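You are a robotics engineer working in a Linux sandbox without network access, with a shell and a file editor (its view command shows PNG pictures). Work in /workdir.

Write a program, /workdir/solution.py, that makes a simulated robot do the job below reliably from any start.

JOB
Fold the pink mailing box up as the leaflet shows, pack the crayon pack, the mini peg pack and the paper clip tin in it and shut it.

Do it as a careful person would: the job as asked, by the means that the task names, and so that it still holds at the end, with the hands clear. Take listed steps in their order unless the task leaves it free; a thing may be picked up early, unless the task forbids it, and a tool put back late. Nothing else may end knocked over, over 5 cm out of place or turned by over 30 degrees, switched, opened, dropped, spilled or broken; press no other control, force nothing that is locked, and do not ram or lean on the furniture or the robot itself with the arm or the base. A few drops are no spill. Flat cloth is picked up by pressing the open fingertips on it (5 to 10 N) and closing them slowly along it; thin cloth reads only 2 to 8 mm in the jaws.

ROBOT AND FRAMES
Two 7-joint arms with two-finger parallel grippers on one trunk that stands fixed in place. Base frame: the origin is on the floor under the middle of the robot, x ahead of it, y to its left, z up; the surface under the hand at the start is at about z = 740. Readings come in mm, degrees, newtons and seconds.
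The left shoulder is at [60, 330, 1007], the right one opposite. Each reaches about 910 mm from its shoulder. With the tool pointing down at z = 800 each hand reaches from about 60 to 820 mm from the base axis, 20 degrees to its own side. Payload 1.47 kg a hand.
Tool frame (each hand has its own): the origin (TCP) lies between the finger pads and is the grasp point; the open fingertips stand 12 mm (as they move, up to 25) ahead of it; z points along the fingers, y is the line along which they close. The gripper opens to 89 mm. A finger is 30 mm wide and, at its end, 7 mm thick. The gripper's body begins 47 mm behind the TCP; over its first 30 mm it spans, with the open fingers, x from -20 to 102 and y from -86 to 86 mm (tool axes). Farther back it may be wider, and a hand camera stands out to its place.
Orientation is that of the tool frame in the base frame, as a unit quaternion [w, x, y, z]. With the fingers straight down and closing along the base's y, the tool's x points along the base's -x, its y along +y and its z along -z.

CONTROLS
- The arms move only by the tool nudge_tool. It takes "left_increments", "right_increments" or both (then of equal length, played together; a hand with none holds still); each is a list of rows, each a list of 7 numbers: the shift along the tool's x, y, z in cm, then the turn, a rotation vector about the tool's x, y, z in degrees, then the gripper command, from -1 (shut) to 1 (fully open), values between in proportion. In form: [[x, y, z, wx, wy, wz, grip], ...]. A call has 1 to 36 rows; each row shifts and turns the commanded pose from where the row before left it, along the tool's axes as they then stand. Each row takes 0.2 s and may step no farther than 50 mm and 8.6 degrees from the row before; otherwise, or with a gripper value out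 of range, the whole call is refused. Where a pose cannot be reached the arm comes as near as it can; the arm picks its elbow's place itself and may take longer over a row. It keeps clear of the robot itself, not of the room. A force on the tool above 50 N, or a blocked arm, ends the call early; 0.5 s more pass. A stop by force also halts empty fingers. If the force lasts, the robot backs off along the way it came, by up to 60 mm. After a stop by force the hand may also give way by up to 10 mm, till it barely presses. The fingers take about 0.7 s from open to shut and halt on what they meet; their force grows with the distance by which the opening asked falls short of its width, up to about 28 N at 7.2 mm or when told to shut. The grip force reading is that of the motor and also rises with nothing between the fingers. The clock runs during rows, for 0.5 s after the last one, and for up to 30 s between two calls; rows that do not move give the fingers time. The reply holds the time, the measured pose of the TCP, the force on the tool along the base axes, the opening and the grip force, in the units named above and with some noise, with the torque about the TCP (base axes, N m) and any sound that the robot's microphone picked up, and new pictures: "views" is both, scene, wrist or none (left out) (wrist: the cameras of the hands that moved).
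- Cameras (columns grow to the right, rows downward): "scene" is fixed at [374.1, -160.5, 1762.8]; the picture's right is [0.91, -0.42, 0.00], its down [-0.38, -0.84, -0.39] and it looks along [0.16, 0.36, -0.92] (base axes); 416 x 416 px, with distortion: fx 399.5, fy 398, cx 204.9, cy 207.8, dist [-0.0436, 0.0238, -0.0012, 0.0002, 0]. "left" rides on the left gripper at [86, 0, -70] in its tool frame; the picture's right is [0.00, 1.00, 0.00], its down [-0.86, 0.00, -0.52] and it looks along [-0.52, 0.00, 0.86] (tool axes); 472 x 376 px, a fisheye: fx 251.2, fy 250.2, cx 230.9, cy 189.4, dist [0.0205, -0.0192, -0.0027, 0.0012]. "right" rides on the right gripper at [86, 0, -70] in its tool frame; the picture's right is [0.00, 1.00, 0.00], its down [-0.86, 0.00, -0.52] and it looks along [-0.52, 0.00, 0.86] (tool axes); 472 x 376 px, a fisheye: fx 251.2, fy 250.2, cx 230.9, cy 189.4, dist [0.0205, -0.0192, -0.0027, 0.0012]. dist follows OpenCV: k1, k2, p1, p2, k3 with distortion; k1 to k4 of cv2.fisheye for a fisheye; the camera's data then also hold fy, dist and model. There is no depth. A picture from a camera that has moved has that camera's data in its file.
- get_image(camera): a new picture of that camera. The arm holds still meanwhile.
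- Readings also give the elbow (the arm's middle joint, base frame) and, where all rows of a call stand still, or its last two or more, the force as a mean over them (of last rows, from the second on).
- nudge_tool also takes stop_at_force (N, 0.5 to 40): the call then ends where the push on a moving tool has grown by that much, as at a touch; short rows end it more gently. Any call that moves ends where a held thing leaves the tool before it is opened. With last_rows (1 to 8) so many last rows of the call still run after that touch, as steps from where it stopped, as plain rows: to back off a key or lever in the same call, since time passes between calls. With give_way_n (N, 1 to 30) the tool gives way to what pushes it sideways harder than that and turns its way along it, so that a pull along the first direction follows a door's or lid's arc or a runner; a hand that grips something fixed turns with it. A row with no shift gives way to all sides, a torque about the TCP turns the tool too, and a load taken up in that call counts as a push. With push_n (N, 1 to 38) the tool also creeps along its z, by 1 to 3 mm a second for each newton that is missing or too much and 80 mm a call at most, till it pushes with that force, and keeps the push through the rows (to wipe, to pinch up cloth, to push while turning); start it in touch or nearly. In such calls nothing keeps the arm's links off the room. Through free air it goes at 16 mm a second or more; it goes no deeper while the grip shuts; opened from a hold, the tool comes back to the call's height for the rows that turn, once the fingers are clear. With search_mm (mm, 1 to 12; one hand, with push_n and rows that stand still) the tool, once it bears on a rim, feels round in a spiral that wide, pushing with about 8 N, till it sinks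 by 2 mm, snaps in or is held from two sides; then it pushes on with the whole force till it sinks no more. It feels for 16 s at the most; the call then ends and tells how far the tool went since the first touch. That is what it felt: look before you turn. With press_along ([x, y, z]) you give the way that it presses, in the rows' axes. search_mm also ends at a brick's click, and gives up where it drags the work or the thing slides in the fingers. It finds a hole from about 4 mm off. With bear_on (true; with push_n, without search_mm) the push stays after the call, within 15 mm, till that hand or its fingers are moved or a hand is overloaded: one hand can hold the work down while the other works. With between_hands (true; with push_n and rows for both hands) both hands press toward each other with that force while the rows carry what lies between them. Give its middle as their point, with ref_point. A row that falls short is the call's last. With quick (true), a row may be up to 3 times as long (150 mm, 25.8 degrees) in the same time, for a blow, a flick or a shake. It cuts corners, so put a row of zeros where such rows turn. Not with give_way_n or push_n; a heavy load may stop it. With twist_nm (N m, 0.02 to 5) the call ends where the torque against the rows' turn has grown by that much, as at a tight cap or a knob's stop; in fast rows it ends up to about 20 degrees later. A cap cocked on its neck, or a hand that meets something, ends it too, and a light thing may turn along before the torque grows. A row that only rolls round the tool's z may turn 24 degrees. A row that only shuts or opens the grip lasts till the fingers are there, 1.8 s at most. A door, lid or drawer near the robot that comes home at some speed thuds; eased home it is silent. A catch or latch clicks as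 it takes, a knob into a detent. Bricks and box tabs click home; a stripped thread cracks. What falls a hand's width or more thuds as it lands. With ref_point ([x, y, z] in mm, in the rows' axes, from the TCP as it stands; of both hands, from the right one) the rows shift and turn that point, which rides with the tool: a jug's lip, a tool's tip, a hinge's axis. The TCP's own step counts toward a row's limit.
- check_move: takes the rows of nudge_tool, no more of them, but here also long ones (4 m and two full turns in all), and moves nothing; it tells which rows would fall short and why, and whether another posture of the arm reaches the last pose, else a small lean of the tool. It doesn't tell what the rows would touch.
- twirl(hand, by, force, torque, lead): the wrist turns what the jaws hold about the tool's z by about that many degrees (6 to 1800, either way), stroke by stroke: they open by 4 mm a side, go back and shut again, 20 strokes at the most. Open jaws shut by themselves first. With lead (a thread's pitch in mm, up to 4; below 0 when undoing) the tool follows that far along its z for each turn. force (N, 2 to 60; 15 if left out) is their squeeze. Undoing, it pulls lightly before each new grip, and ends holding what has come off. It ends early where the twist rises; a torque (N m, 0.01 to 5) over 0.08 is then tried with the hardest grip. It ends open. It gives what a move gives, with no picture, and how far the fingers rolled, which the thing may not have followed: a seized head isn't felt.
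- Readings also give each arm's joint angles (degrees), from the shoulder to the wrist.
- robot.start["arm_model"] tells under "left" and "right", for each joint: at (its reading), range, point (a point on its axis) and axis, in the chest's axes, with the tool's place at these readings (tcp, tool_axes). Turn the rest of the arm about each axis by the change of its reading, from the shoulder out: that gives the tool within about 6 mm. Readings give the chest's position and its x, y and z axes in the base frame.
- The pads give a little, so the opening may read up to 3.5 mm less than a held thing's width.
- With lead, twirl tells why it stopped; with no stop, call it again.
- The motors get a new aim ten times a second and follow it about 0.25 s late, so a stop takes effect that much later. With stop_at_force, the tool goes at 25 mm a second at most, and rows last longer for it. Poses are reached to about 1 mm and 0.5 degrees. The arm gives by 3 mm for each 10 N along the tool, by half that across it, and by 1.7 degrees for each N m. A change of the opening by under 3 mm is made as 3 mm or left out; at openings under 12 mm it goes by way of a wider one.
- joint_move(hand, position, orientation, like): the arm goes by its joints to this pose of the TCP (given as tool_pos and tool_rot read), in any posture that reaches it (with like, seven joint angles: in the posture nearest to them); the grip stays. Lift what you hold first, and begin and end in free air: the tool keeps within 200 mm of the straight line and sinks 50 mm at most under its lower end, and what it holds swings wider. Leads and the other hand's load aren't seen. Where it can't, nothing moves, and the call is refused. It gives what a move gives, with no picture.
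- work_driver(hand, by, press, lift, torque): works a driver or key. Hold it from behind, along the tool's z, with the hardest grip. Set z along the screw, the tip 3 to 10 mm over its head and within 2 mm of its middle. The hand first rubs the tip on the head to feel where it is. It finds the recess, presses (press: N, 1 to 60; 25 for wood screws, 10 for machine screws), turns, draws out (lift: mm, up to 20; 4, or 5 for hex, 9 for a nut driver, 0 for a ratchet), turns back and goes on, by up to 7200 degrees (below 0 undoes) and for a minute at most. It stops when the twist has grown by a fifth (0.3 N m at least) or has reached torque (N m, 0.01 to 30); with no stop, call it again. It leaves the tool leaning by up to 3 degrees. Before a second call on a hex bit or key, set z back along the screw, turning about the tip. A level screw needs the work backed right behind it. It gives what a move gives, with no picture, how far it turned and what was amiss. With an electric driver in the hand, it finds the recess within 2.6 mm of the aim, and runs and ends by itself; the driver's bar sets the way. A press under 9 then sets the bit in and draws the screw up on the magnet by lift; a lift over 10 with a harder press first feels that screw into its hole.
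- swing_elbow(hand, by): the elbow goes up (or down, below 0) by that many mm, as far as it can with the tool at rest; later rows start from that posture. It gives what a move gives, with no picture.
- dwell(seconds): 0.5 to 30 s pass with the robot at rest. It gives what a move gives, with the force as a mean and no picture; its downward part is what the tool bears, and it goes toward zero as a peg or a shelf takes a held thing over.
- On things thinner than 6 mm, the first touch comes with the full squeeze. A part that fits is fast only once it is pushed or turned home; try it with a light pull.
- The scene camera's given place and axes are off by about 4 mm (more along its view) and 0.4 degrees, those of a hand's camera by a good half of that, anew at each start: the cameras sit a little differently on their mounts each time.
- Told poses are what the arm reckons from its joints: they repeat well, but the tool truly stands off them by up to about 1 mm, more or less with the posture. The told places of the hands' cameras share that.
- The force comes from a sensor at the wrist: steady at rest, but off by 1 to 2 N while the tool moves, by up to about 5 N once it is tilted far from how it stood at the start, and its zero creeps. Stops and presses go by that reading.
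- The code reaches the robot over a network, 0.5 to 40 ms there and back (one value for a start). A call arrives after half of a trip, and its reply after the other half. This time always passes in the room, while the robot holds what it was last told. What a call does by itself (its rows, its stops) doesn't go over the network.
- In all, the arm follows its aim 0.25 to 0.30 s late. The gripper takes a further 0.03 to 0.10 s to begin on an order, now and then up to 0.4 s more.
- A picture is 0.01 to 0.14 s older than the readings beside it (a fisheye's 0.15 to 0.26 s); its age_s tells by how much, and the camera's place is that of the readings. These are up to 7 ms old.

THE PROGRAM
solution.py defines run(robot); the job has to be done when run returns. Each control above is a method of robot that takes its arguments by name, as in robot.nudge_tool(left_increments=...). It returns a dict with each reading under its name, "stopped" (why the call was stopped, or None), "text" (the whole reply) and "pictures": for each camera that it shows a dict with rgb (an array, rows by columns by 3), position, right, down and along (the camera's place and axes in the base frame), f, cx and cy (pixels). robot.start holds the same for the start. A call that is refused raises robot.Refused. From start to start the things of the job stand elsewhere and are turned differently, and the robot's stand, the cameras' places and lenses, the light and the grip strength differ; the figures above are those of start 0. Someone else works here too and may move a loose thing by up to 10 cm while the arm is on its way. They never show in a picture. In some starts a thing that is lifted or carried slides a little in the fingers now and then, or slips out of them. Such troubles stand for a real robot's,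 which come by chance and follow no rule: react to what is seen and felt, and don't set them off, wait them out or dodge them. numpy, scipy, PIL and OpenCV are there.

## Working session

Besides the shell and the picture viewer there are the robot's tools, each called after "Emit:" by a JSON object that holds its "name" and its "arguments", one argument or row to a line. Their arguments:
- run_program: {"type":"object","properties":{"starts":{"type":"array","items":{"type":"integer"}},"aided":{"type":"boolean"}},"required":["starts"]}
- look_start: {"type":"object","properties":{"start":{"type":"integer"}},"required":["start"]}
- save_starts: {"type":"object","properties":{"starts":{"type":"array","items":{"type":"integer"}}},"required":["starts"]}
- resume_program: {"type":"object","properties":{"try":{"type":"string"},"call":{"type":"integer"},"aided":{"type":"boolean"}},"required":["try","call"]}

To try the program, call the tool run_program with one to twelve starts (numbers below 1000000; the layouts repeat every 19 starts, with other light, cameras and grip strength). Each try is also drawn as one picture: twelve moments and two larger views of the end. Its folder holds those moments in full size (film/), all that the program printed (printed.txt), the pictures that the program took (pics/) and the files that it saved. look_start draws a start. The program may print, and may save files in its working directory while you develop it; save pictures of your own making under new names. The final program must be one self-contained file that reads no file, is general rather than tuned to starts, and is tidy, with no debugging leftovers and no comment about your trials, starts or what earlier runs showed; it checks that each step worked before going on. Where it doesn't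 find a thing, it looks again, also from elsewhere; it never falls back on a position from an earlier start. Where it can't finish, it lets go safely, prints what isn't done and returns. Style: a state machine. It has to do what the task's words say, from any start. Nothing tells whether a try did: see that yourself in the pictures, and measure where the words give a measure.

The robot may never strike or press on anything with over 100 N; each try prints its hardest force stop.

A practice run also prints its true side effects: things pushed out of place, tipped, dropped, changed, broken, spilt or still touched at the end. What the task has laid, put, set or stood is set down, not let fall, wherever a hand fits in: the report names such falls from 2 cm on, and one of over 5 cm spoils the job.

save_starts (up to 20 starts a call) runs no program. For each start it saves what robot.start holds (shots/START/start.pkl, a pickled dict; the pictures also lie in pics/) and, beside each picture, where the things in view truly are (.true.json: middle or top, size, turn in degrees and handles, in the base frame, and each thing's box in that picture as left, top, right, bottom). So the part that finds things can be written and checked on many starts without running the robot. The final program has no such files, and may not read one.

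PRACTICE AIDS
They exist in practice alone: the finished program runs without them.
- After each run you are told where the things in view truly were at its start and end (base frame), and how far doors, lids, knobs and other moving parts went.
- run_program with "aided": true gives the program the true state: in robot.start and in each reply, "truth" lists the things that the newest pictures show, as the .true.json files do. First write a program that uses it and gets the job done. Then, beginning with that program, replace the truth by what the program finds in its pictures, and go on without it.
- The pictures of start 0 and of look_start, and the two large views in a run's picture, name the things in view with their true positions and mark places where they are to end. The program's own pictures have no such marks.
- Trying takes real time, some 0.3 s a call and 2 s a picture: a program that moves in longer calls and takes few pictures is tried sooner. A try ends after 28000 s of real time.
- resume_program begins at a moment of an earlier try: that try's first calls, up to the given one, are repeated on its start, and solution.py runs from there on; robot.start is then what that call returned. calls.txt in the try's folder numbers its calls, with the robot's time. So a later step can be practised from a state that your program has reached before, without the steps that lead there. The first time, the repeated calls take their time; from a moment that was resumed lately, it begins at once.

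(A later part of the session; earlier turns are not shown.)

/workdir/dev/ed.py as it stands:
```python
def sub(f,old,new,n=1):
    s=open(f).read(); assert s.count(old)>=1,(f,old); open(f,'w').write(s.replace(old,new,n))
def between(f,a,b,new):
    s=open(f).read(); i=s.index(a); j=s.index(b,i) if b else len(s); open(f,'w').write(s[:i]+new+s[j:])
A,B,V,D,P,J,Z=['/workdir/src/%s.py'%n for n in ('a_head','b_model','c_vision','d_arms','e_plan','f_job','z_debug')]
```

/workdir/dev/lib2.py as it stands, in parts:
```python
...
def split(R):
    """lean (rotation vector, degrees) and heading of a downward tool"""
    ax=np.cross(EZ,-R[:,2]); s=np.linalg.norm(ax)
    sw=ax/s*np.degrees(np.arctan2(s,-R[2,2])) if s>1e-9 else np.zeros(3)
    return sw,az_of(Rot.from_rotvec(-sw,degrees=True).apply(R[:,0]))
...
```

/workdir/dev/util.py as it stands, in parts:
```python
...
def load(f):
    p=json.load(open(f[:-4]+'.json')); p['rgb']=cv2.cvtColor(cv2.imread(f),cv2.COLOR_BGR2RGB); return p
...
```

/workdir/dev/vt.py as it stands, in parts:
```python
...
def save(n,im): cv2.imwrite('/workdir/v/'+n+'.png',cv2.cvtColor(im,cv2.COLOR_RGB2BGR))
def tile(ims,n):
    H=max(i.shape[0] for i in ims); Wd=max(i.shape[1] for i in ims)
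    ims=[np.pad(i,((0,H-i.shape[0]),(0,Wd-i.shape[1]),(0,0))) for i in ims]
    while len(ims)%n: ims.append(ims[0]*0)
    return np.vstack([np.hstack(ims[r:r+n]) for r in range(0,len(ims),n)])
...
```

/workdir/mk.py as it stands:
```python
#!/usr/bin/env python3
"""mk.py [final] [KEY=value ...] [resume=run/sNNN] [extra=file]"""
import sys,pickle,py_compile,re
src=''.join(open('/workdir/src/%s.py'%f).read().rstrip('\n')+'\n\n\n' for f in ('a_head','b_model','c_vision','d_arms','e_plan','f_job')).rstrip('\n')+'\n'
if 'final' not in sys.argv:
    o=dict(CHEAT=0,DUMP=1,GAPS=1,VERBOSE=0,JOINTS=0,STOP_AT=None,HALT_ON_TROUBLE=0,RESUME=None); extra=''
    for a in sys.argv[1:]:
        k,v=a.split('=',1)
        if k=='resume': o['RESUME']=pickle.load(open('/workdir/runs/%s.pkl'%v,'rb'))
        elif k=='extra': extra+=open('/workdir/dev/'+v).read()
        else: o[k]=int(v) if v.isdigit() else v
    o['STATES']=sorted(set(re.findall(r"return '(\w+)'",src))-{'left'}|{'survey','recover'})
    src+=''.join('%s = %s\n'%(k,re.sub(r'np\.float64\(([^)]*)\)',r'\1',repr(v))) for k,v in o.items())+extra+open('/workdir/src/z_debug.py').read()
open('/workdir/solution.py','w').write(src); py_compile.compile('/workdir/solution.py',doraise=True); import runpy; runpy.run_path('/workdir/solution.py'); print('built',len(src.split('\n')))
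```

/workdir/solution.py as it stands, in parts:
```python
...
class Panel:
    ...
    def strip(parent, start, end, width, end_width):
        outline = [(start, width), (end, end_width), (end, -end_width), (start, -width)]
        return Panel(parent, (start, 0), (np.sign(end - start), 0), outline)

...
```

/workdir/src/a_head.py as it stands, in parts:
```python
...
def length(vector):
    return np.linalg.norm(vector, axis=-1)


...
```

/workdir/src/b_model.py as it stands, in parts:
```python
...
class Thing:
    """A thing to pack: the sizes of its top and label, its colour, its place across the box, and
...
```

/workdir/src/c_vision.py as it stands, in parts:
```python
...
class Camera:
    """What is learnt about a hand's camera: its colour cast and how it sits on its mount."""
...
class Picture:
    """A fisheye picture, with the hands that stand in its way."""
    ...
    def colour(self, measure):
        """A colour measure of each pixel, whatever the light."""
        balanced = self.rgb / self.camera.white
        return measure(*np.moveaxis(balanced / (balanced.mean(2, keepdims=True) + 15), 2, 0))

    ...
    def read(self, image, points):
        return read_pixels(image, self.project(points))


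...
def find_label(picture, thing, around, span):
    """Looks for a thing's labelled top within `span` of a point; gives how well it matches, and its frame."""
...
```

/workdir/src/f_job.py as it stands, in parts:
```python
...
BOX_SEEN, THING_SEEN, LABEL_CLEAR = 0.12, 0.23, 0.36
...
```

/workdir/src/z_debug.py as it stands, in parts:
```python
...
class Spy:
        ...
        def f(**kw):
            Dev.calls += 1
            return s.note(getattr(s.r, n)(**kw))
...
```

```bash
cd /workdir && for s in 34 35; do echo "# $s"; sed -n '/== drag_blank/,/== fold_sides/p' runs/080_start$s/log.txt | sed -E 's/ +/ /g' | cut -c1-125 | head -26; done
```

```text
# 34
58 == drag_blank t=138 S+=79
60 look crayon label 0.55 miss 2 err [0.5 0.5] -1 in box [ 75.4 -226.3 8. ] tilt 0
64 STOP stopped in row 5 (right hand): the held thing left the tool; the comma
64 TROUBLE drag_blank stopped in row 5 (right hand): the held thing left the tool; the commanded pose is now the measured one
64 == recover t=151 S+=79
74 m06 err [ 1.9 -1.8 0. ] moved [-4. 2.6] 0.2 
74 far crayon label 0.37 miss 22 up 40 err [2. 0.5] -3 in box [ 76.1 -246.5 8. ] tilt 0
74 == drag_blank t=171 S+=79
78 m07 err [ 0.3 -0.5 -0.1] moved [-1.7 1.8] -0.1 
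92 m08 err [ 0.1 -1.6 -0.1] moved [2.6 1. ] 0.0 S+ 75/80 
92 far crayon label 0.37 miss 0 up 40 err [2. 0.5] -3 in box [174.8 189.1 8. ] tilt 0
92 == drag_blank t=215 S+=80
92 == fold_sides t=215 S+=80
# 35
57 == drag_blank t=145 S-=81
60 look crayon label 0.55 miss 2 err [-0.5 -1.5] -1 in box [272.5 -85.3 8. ] tilt 0
63 TROUBLE drag_blank the crayon pack is not in the fingers
63 == recover t=163 S-=81
73 m06 err [-1.4 -1.3 -0.4] moved [ 0.1 -2. ] 0.3 
73 far crayon label 0.41 miss 78 up 40 err [-3. -1.5] 2 in box [ 347.3 -109. 8. ] tilt 0
73 == drag_blank t=181 S-=81
77 m07 err [-0.2 0.3 -0.4] moved [1.6 1.3] 0.5 
90 m08 err [ 0.1 -0.9 -0.2] moved [0.3 0.7] 0.2 
90 far crayon label 0.42 miss 0 up 40 err [-3. -1.5] 2 in box [235.7 153.2 8. ] tilt 0
90 == drag_blank t=224 S-=81
90 == fold_sides t=224 S-=81
```

```bash
cd /workdir && ls runs/080_start28/t*.pkl | xargs -n1 basename | tr '\n' ' '; sed -n '/^7[0-9] /,/== fold_sides/p' runs/080_start28/log.txt | cut -c1-120 | head; python3 - <<'E'
exec(open('/workdir/dev/vt.py').read())
ims=[]
for r,n in (('080_start28','t092'),('080_start28','t332'),('080_start33','t351'),('080_start33','t376')):
    d=pickle.load(open('/workdir/runs/%s/%s.pkl'%(r,n),'rb')); ims.append(np.asarray(d['pics'][0]['data']['rgb']))
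save('a',tile(ims,2))
E
```

```text
t062.pkl t071.pkl t092.pkl t094.pkl t313.pkl t330.pkl t332.pkl t338.pkl t346.pkl t352.pkl t363.pkl t369.pkl t372.pkl t382.pkl t385.pkl t394.pkl 71   look crayon label 0.54 miss 2  err [0. 2.] 0 in box [ 135.  -490.2    8. ] tilt 0
71 == drag_blank t=166 S-=79
75  m06 err [ 0.4 -1.1 -0.4] moved [-0.3  0.8] 0.2 
89  m07 err [-0.9  1.4 -0.1] moved [ 1.  -3.1] -0.2 
89   far paper  label 0.16 NOT SEEN  err [ 6.  -0.5] 0 in box [ 15.8 195.8   8. ] tilt 0
92   look paper  label 0.21 NOT SEEN  err [ 6.  -0.5] 0 in box [ 15.8 195.8   8. ] tilt 0
94   look paper  label 0.43 miss 7  err [0.  2.5] 0 in box [ 15.8 195.8   8. ] tilt 0
94 == drag_blank t=222 S-=79
94 == fold_sides t=222 S-=79
```

View /workdir/v/a.png

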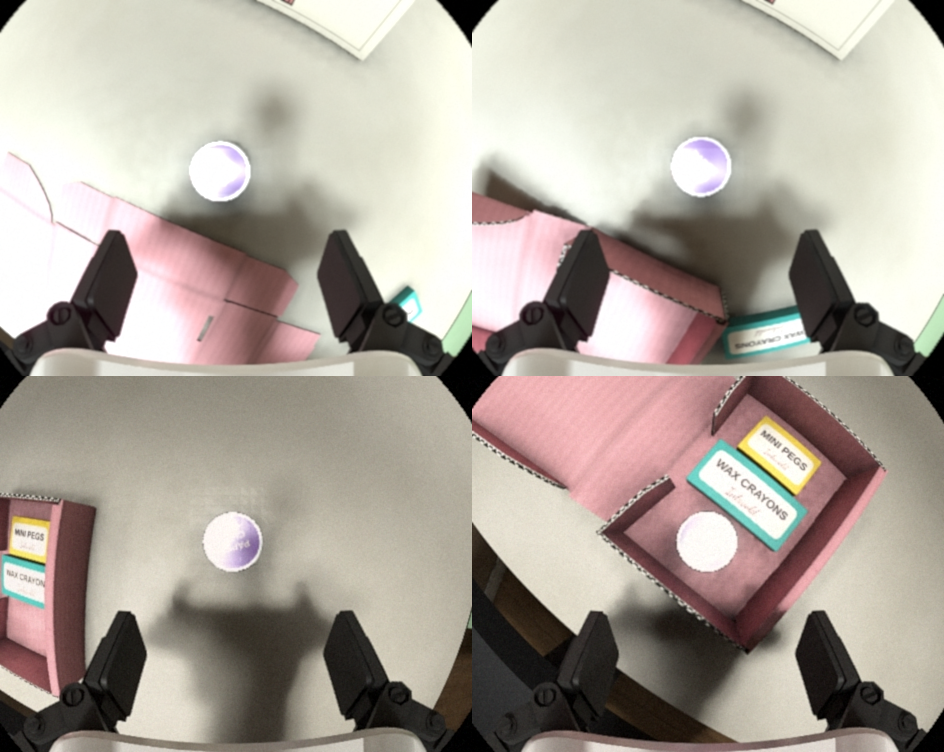

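```bash
cd /workdir && cat > dev/td3.py <<'E'
exec(open('/workdir/dev/vt.py').read())
from multiprocessing import Pool
TH={t.name:t for t in [Thing('crayon pack', (92, 44), (80, 30), teal, 4, (0, 180)),Thing('mini peg pack', (62, 40), (53.5, 27), yellow, 51, (90, 270)),Thing('paper clip tin', (48, 48), (41.5, 41.5), purple, -47, range(0, 360, 30))]}
def one(f):
    d=pickle.load(open(f,'rb'))
    if not d['truth'] or d['fallen']: return
    p=d['pics'][0]; c=Camera(); c.white=p['white']; c.mount=p['mount']; pic=Picture(p['data'],c,p['hands'])
    t=TH[d['thing']]; t.floor=d['floor']; out=[]
    for fn in (find_label, find_disc if t.round else find_patch):
        s,fr=fn(pic,t,d['around'],d['span']); out+= [s, length(fr.origin[:2]-d['truth']['centre'][:2]) if fr else 999]
    return f.split('runs/')[1][:-4],d['thing'],*out
if __name__=='__main__':
    fs=sorted(sum([glob.glob('/workdir/runs/'+p+'/t*.pkl') for p in sys.argv[1].split(',')],[]))
    R=[r for r in Pool(2).map(one,fs) if r]
    for n in TH:
        A=[r for r in R if r[1]==n]; M=np.array([r[2:] for r in A]); np.set_printoptions(precision=2)
        print(n,len(A),'label',np.percentile(M[:,0],[0,5,50]),'err',np.percentile(M[:,1],[50,95,100]),'| other',np.percentile(M[:,2],[0,5,50]),'err',np.percentile(M[:,3],[50,95,100]))
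        for r in A:
            if r[2]<0.33 or (r[5]>4 and n[0]=='p'): print('   ',r[0],'%.2f %.1f | %.2f %.1f'%r[2:])
E
time python3 dev/td3.py '080*,078*,067*,066*' | head -40
```

```text
multiprocessing.pool.RemoteTraceback: 
"""
Traceback (most recent call last):
  File "/workdir/dev/td3.py", line 6, in one
    if not d['truth'] or d['fallen']: return
                         ~^^^^^^^^^^
KeyError: 'fallen'
"""

The above exception was the direct cause of the following exception:

Traceback (most recent call last):
  File "/workdir/dev/td3.py", line 14, in <module>
    R=[r for r in Pool(2).map(one,fs) if r]
                  ~~~~~~~~~~~^^^^^^^^
KeyError: 'fallen'

real	0m55.420s
user	1m43.101s
sys	0m2.242s
```

```bash
cd /workdir && sed -i "s/or d\['fallen'\]: return/or d.get('fallen'): return/; s/t.floor=d\['floor'\]/t.floor=d.get('floor',0)/" dev/td3.py && time python3 dev/td3.py '080*,078*,067*,066*' 2>&1 | tail -40
```

```text
multiprocessing.pool.RemoteTraceback: 
"""
Traceback (most recent call last):
  File "/workdir/dev/td3.py", line 10, in one
    s,fr=fn(pic,t,d['around'],d['span']); out+= [s, length(fr.origin[:2]-d['truth']['centre'][:2]) if fr else 999]
         ~~^^^^^^^^^^^^^^^^^^^^^^^^^^^^^
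  File "<string>", line 263, in find_disc
  File "<string>", line 263, in <genexpr>
ValueError: Shape of array too small to calculate a numerical gradient, at least (edge_order + 1) elements are required.
"""

The above exception was the direct cause of the following exception:

Traceback (most recent call last):
  File "/workdir/dev/td3.py", line 14, in <module>
    R=[r for r in Pool(2).map(one,fs) if r]
                  ~~~~~~~~~~~^^^^^^^^
ValueError: Shape of array too small to calculate a numerical gradient, at least (edge_order + 1) elements are required.
real	1m9.902s
user	2m8.634s
sys	0m3.222s
```

```bash
cd /workdir && sed -i "s/d\['around'\],d\['span'\]/d['around'],170/" dev/td3.py && time python3 dev/td3.py '080*,078*,067*,066*' 2>&1 | tail -30
```

```text
    066_start2/t337 0.18 98.8 | 0.06 179.3
    066_start4/t064 0.19 34.0 | 0.05 118.1
    066_start4/t069 0.52 1.4 | 0.50 5.8
    066_start4/t340 0.19 103.0 | 0.10 146.6
    066_start5/t064 0.20 33.0 | 0.04 2.2
    066_start5/t342 0.17 99.0 | 0.13 100.2
    066_start5/t347 0.46 3.2 | 0.61 4.2
    066_start6/t349 0.15 101.7 | 0.05 56.1
    066_start6/t354 0.32 10.6 | 0.33 0.9
    066_start7/t335 0.16 100.4 | 0.11 206.0
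    067_start11/t350 0.15 101.7 | 0.08 51.9
    067_start12/t326 0.19 98.2 | 0.02 58.4
    067_start14/t325 0.17 102.2 | 0.03 155.4
    067_start15/t342 0.16 96.1 | 0.04 57.8
    067_start16/t347 0.14 96.9 | 0.05 57.3
    067_start17/t346 0.19 59.7 | 0.08 147.7
    067_start18/t072 0.51 1.1 | 0.36 4.9
    067_start18/t077 0.22 32.0 | 0.10 30.0
    067_start18/t082 0.53 1.0 | 0.39 4.5
    067_start18/t345 0.52 1.1 | 0.43 5.0
    067_start18/t350 0.18 100.2 | 0.05 55.8
    067_start9/t360 0.18 96.6 | 0.16 143.5
    078_start21/t395 0.47 0.5 | 0.41 4.9
    078_start21/t403 0.49 0.8 | 0.41 4.4
    078_start23/t060 0.51 1.0 | 0.52 4.1
    078_start23/t069 0.52 0.0 | 0.51 5.0
    080_start28/t092 0.21 2.7 | 0.69 1.8
    080_start28/t332 0.26 1.8 | 0.60 1.8
    080_start33/t328 0.53 1.0 | 0.43 4.2
    080_start36/t333 0.53 1.1 | 0.37 4.3
real	2m54.359s
user	5m33.505s
sys	0m7.679s
```

```bash
cd /workdir && python3 - <<'E'
exec(open('dev/ed.py').read())
between(J,'''        A fallen one may hide its label;''','''        seen = score >''','''        A fallen one may hide its label, and so may the glare on a tin; from close by, it is then
        known by its shape or its colour.
        """
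        found = [find_label(picture, thing, around, span) for picture in pictures]
        if span < 200 and (thing.fallen or thing.round and found[0][0] < LABEL_CLEAR):
            found.append((find_disc if thing.round else find_patch)(pictures[0], thing, around, span))
        score, frame = max(found, key=lambda each: each[0])
''')
E
sed -n '/def spot/,/def look_down/p' src/f_job.py; python3 - <<'E'
import cv2
im=cv2.imread('/workdir/start0/pics/000_scene.png'); print(im.shape)
E
ls /workdir/v | head -30
```

```text
    def spot(self, pictures, thing, around=(550, 0), span=640):
        """Looks for a thing in these pictures; tells whether it is there.

        A fallen one may hide its label, and so may the glare on a tin; from close by, it is then
        known by its shape or its colour.
        """
        found = [find_label(picture, thing, around, span) for picture in pictures]
        if span < 200 and (thing.fallen or thing.round and found[0][0] < LABEL_CLEAR):
            found.append((find_disc if thing.round else find_patch)(pictures[0], thing, around, span))
        score, frame = max(found, key=lambda each: each[0])
        seen = score > (LABEL_CLEAR if thing.fallen and span > 200 else THING_SEEN)
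        if seen:
            thing.frame, thing.floor = frame, CARD * self.over_bottom(frame)
        return seen

    def look_down(self, hand, point):
(416, 416, 3)
a.png
all_a.png
all_b.png
b.png
s0_left.png
s0_right.png
s0_scene.png
```

View /workdir/runs/080_start33/film.png

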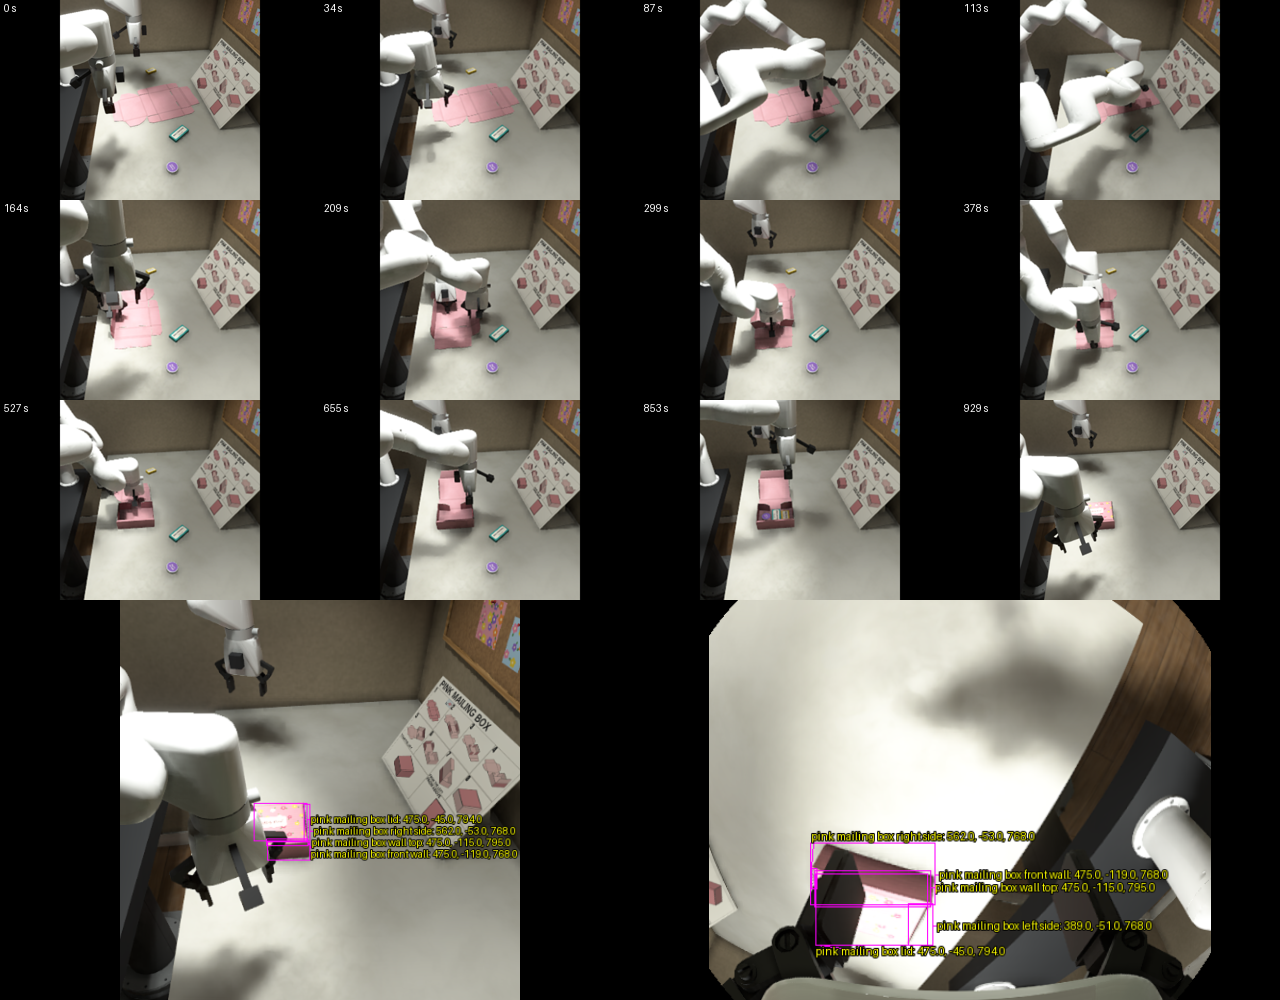

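```bash
cd /workdir && ls runs | head -8 | tr '\n' ' '; ls runs/001*/pics runs/002*/pics 2>/dev/null | grep png | head -30 | tr '\n' ' '
```

```text
002_start1 003_start11 004_start11 005_start11 006_start11 007_start11 008_start11 009_start11 000_left.png 000_right.png 000_scene.png 002_right.png 004_right.png 005_right.png 006_right.png 008_right.png 
```

```bash
cd /workdir && python3 - <<'E'
import cv2,numpy as np
ims=[cv2.imread('/workdir/runs/002_start1/pics/%s_right.png'%n) for n in ('004','005','006','008')]
cv2.imwrite('v/a.png',cv2.resize(np.vstack([np.hstack(ims[:2]),np.hstack(ims[2:])]),None,fx=1.6,fy=1.6,interpolation=cv2.INTER_CUBIC))
E
```

```text
(no output)
```

View /workdir/v/a.png

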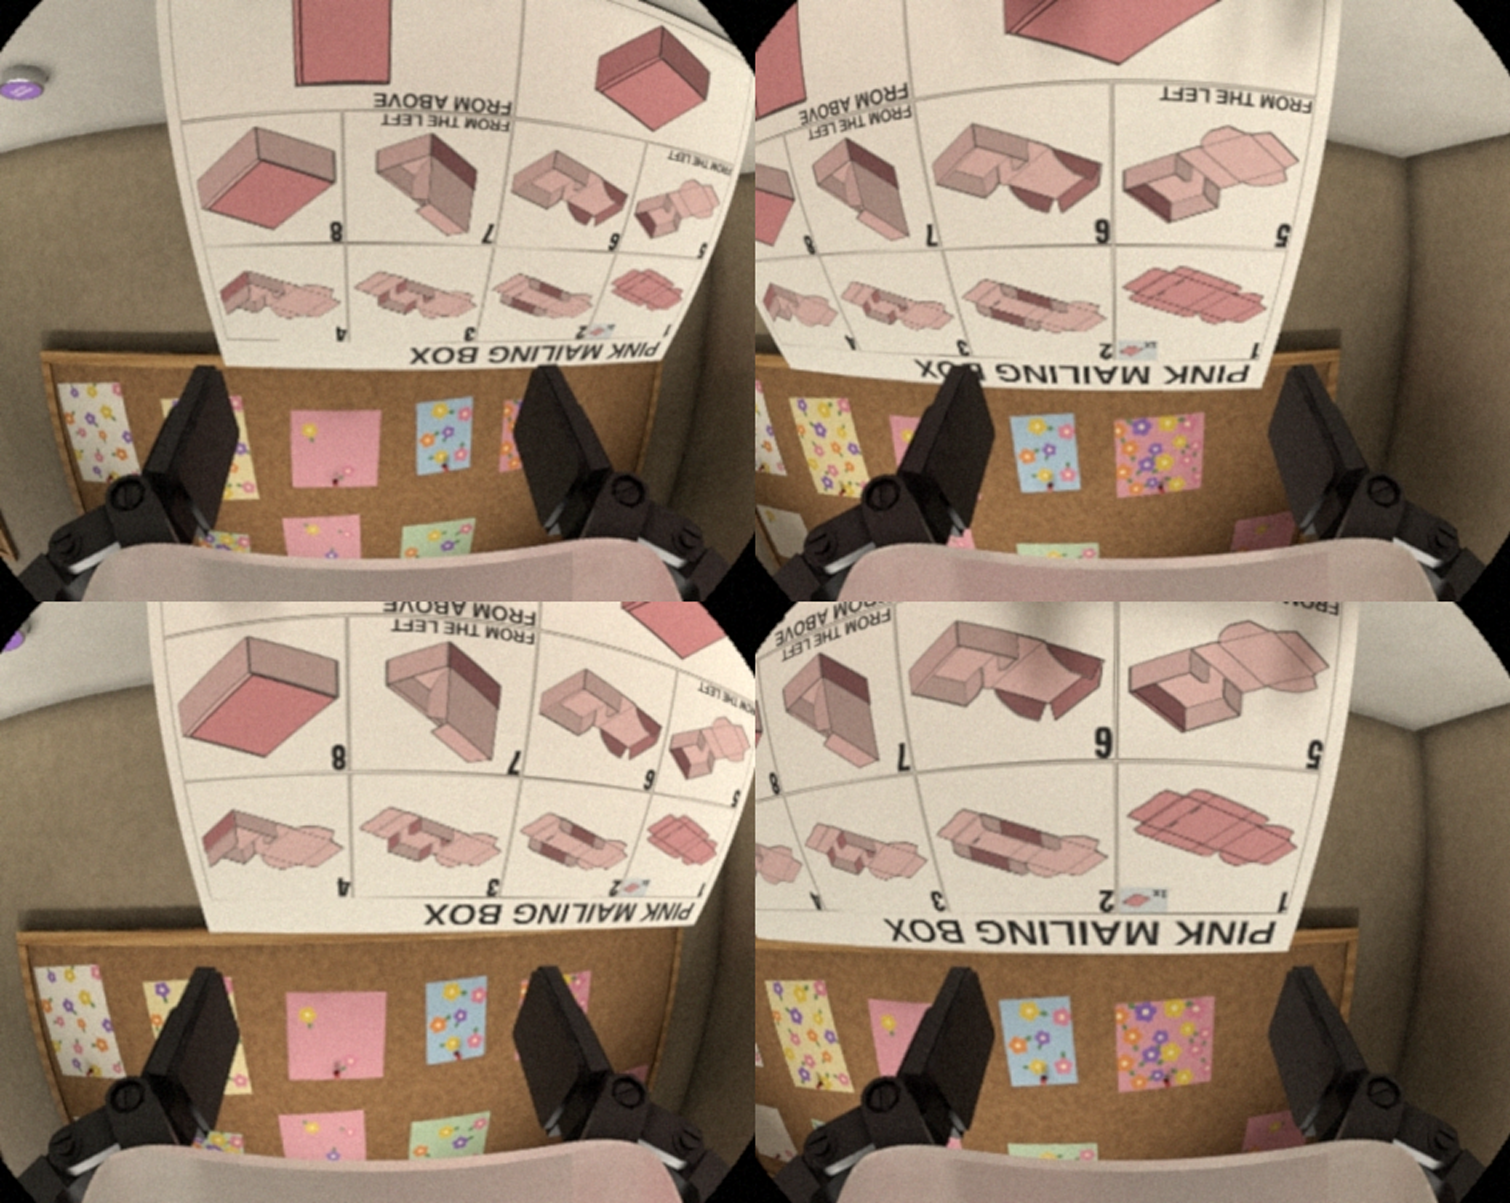

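```bash
cd /workdir && grep -i -E 'heard' runs/080*/log.txt runs/078*/log.txt runs/070*/calls.txt 2>/dev/null | sed -E 's/runs\///; s/\/log.txt//; s/ +/ /g' | cut -c1-120 | head -30; sed -n '/== roll_front/,/== fold_wings/p' runs/080_start30/log.txt | cut -c1-150
```

```text
080_start26:203 heard: click, click
080_start28:221 heard: click, click
080_start30:216 heard: click, click
080_start31:202 heard: click, click
080_start33:203 heard: click, click
080_start34:219 heard: click, click
080_start35:219 heard: click, click
080_start36:216 heard: click, click
078_start20:204 heard: click, click
078_start21:204 heard: click, click
078_start22:216 heard: click, click
078_start23:239 heard: click, click
078_start24:215 heard: click, click
078_start32:206 heard: click, click
192 == roll_front t=437 S+=79 S-=80 FE+=87 FE-=87 BE+=91 BE-=92 FW=48 WT=3 IW=20
202     STOP stopped in row 2 (right hand): the held thing left the tool; the comma
207      r [65.5 37.7 49.7] off 7 F [ 5.7 -2.9 14.9] w 16.1 
208      r [66.9 38.  48. ] off 6 F [ 6.1 -1.8 11.8] w 12.4 
208 == lock_front t=468 S+=92 S-=92 FE+=90 FE-=90 BE+=91 BE-=92 FW=91 WT=46 IW=127
216     heard: click, click
224  m19 err [-0.9  0.2 -0. ] moved [1.3 0.6] -0.0 FW 89/90 
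224 == fold_wings t=500 S+=89 S-=91 FE+=90 FE-=90 BE+=91 BE-=92 FW=90 WT=79 IW=100
```

```bash
cd /workdir && ./mk.py final && python3 - <<'E'
import ast,re,collections
src=open('/workdir/solution.py').read(); T=ast.parse(src)
words=collections.Counter(re.findall(r'[A-Za-z_]\w*',src))
names=set()
for n in ast.walk(T):
    if isinstance(n,(ast.FunctionDef,ast.ClassDef)): names.add(n.name)
    if isinstance(n,ast.Name) and isinstance(n.ctx,ast.Store): names.add(n.id)
    if isinstance(n,ast.Attribute) and isinstance(n.ctx,ast.Store): names.add(n.attr)
    if isinstance(n,ast.alias): names.add((n.asname or n.name))
print('once:',[n for n in names if words[n]<2])
for f in ast.walk(T):
    if isinstance(f,ast.FunctionDef):
        st={n.id for n in ast.walk(f) if isinstance(n,ast.Name) and isinstance(n.ctx,ast.Store)}|{a.arg for a in f.args.args}
        ld={n.id for n in ast.walk(f) if isinstance(n,ast.Name) and isinstance(n.ctx,ast.Load)}
        u=st-ld-{'_','self'}
        if u: print(f.name,u)
for i,l in enumerate(src.split('\n'),1):
    if len(l)>120: print(i,len(l),l.strip()[:130])
E
./mk.py
```

```text
built 1761
once: ['LEAFLET_WIDTH', 'EY', 'run', 'WING']
1479 123 outside, upright, off = (self.box.pose((0, sign * y, 36), downward(0), (0, 0, tip(0))) for y in (128, 98, 110))
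1506 122 poses = [(*self.box.pose((x, 0, z), downward(180, 180, 10), (0, 0, tip(width))), width) for x, z, width in stages]
built 1927
```

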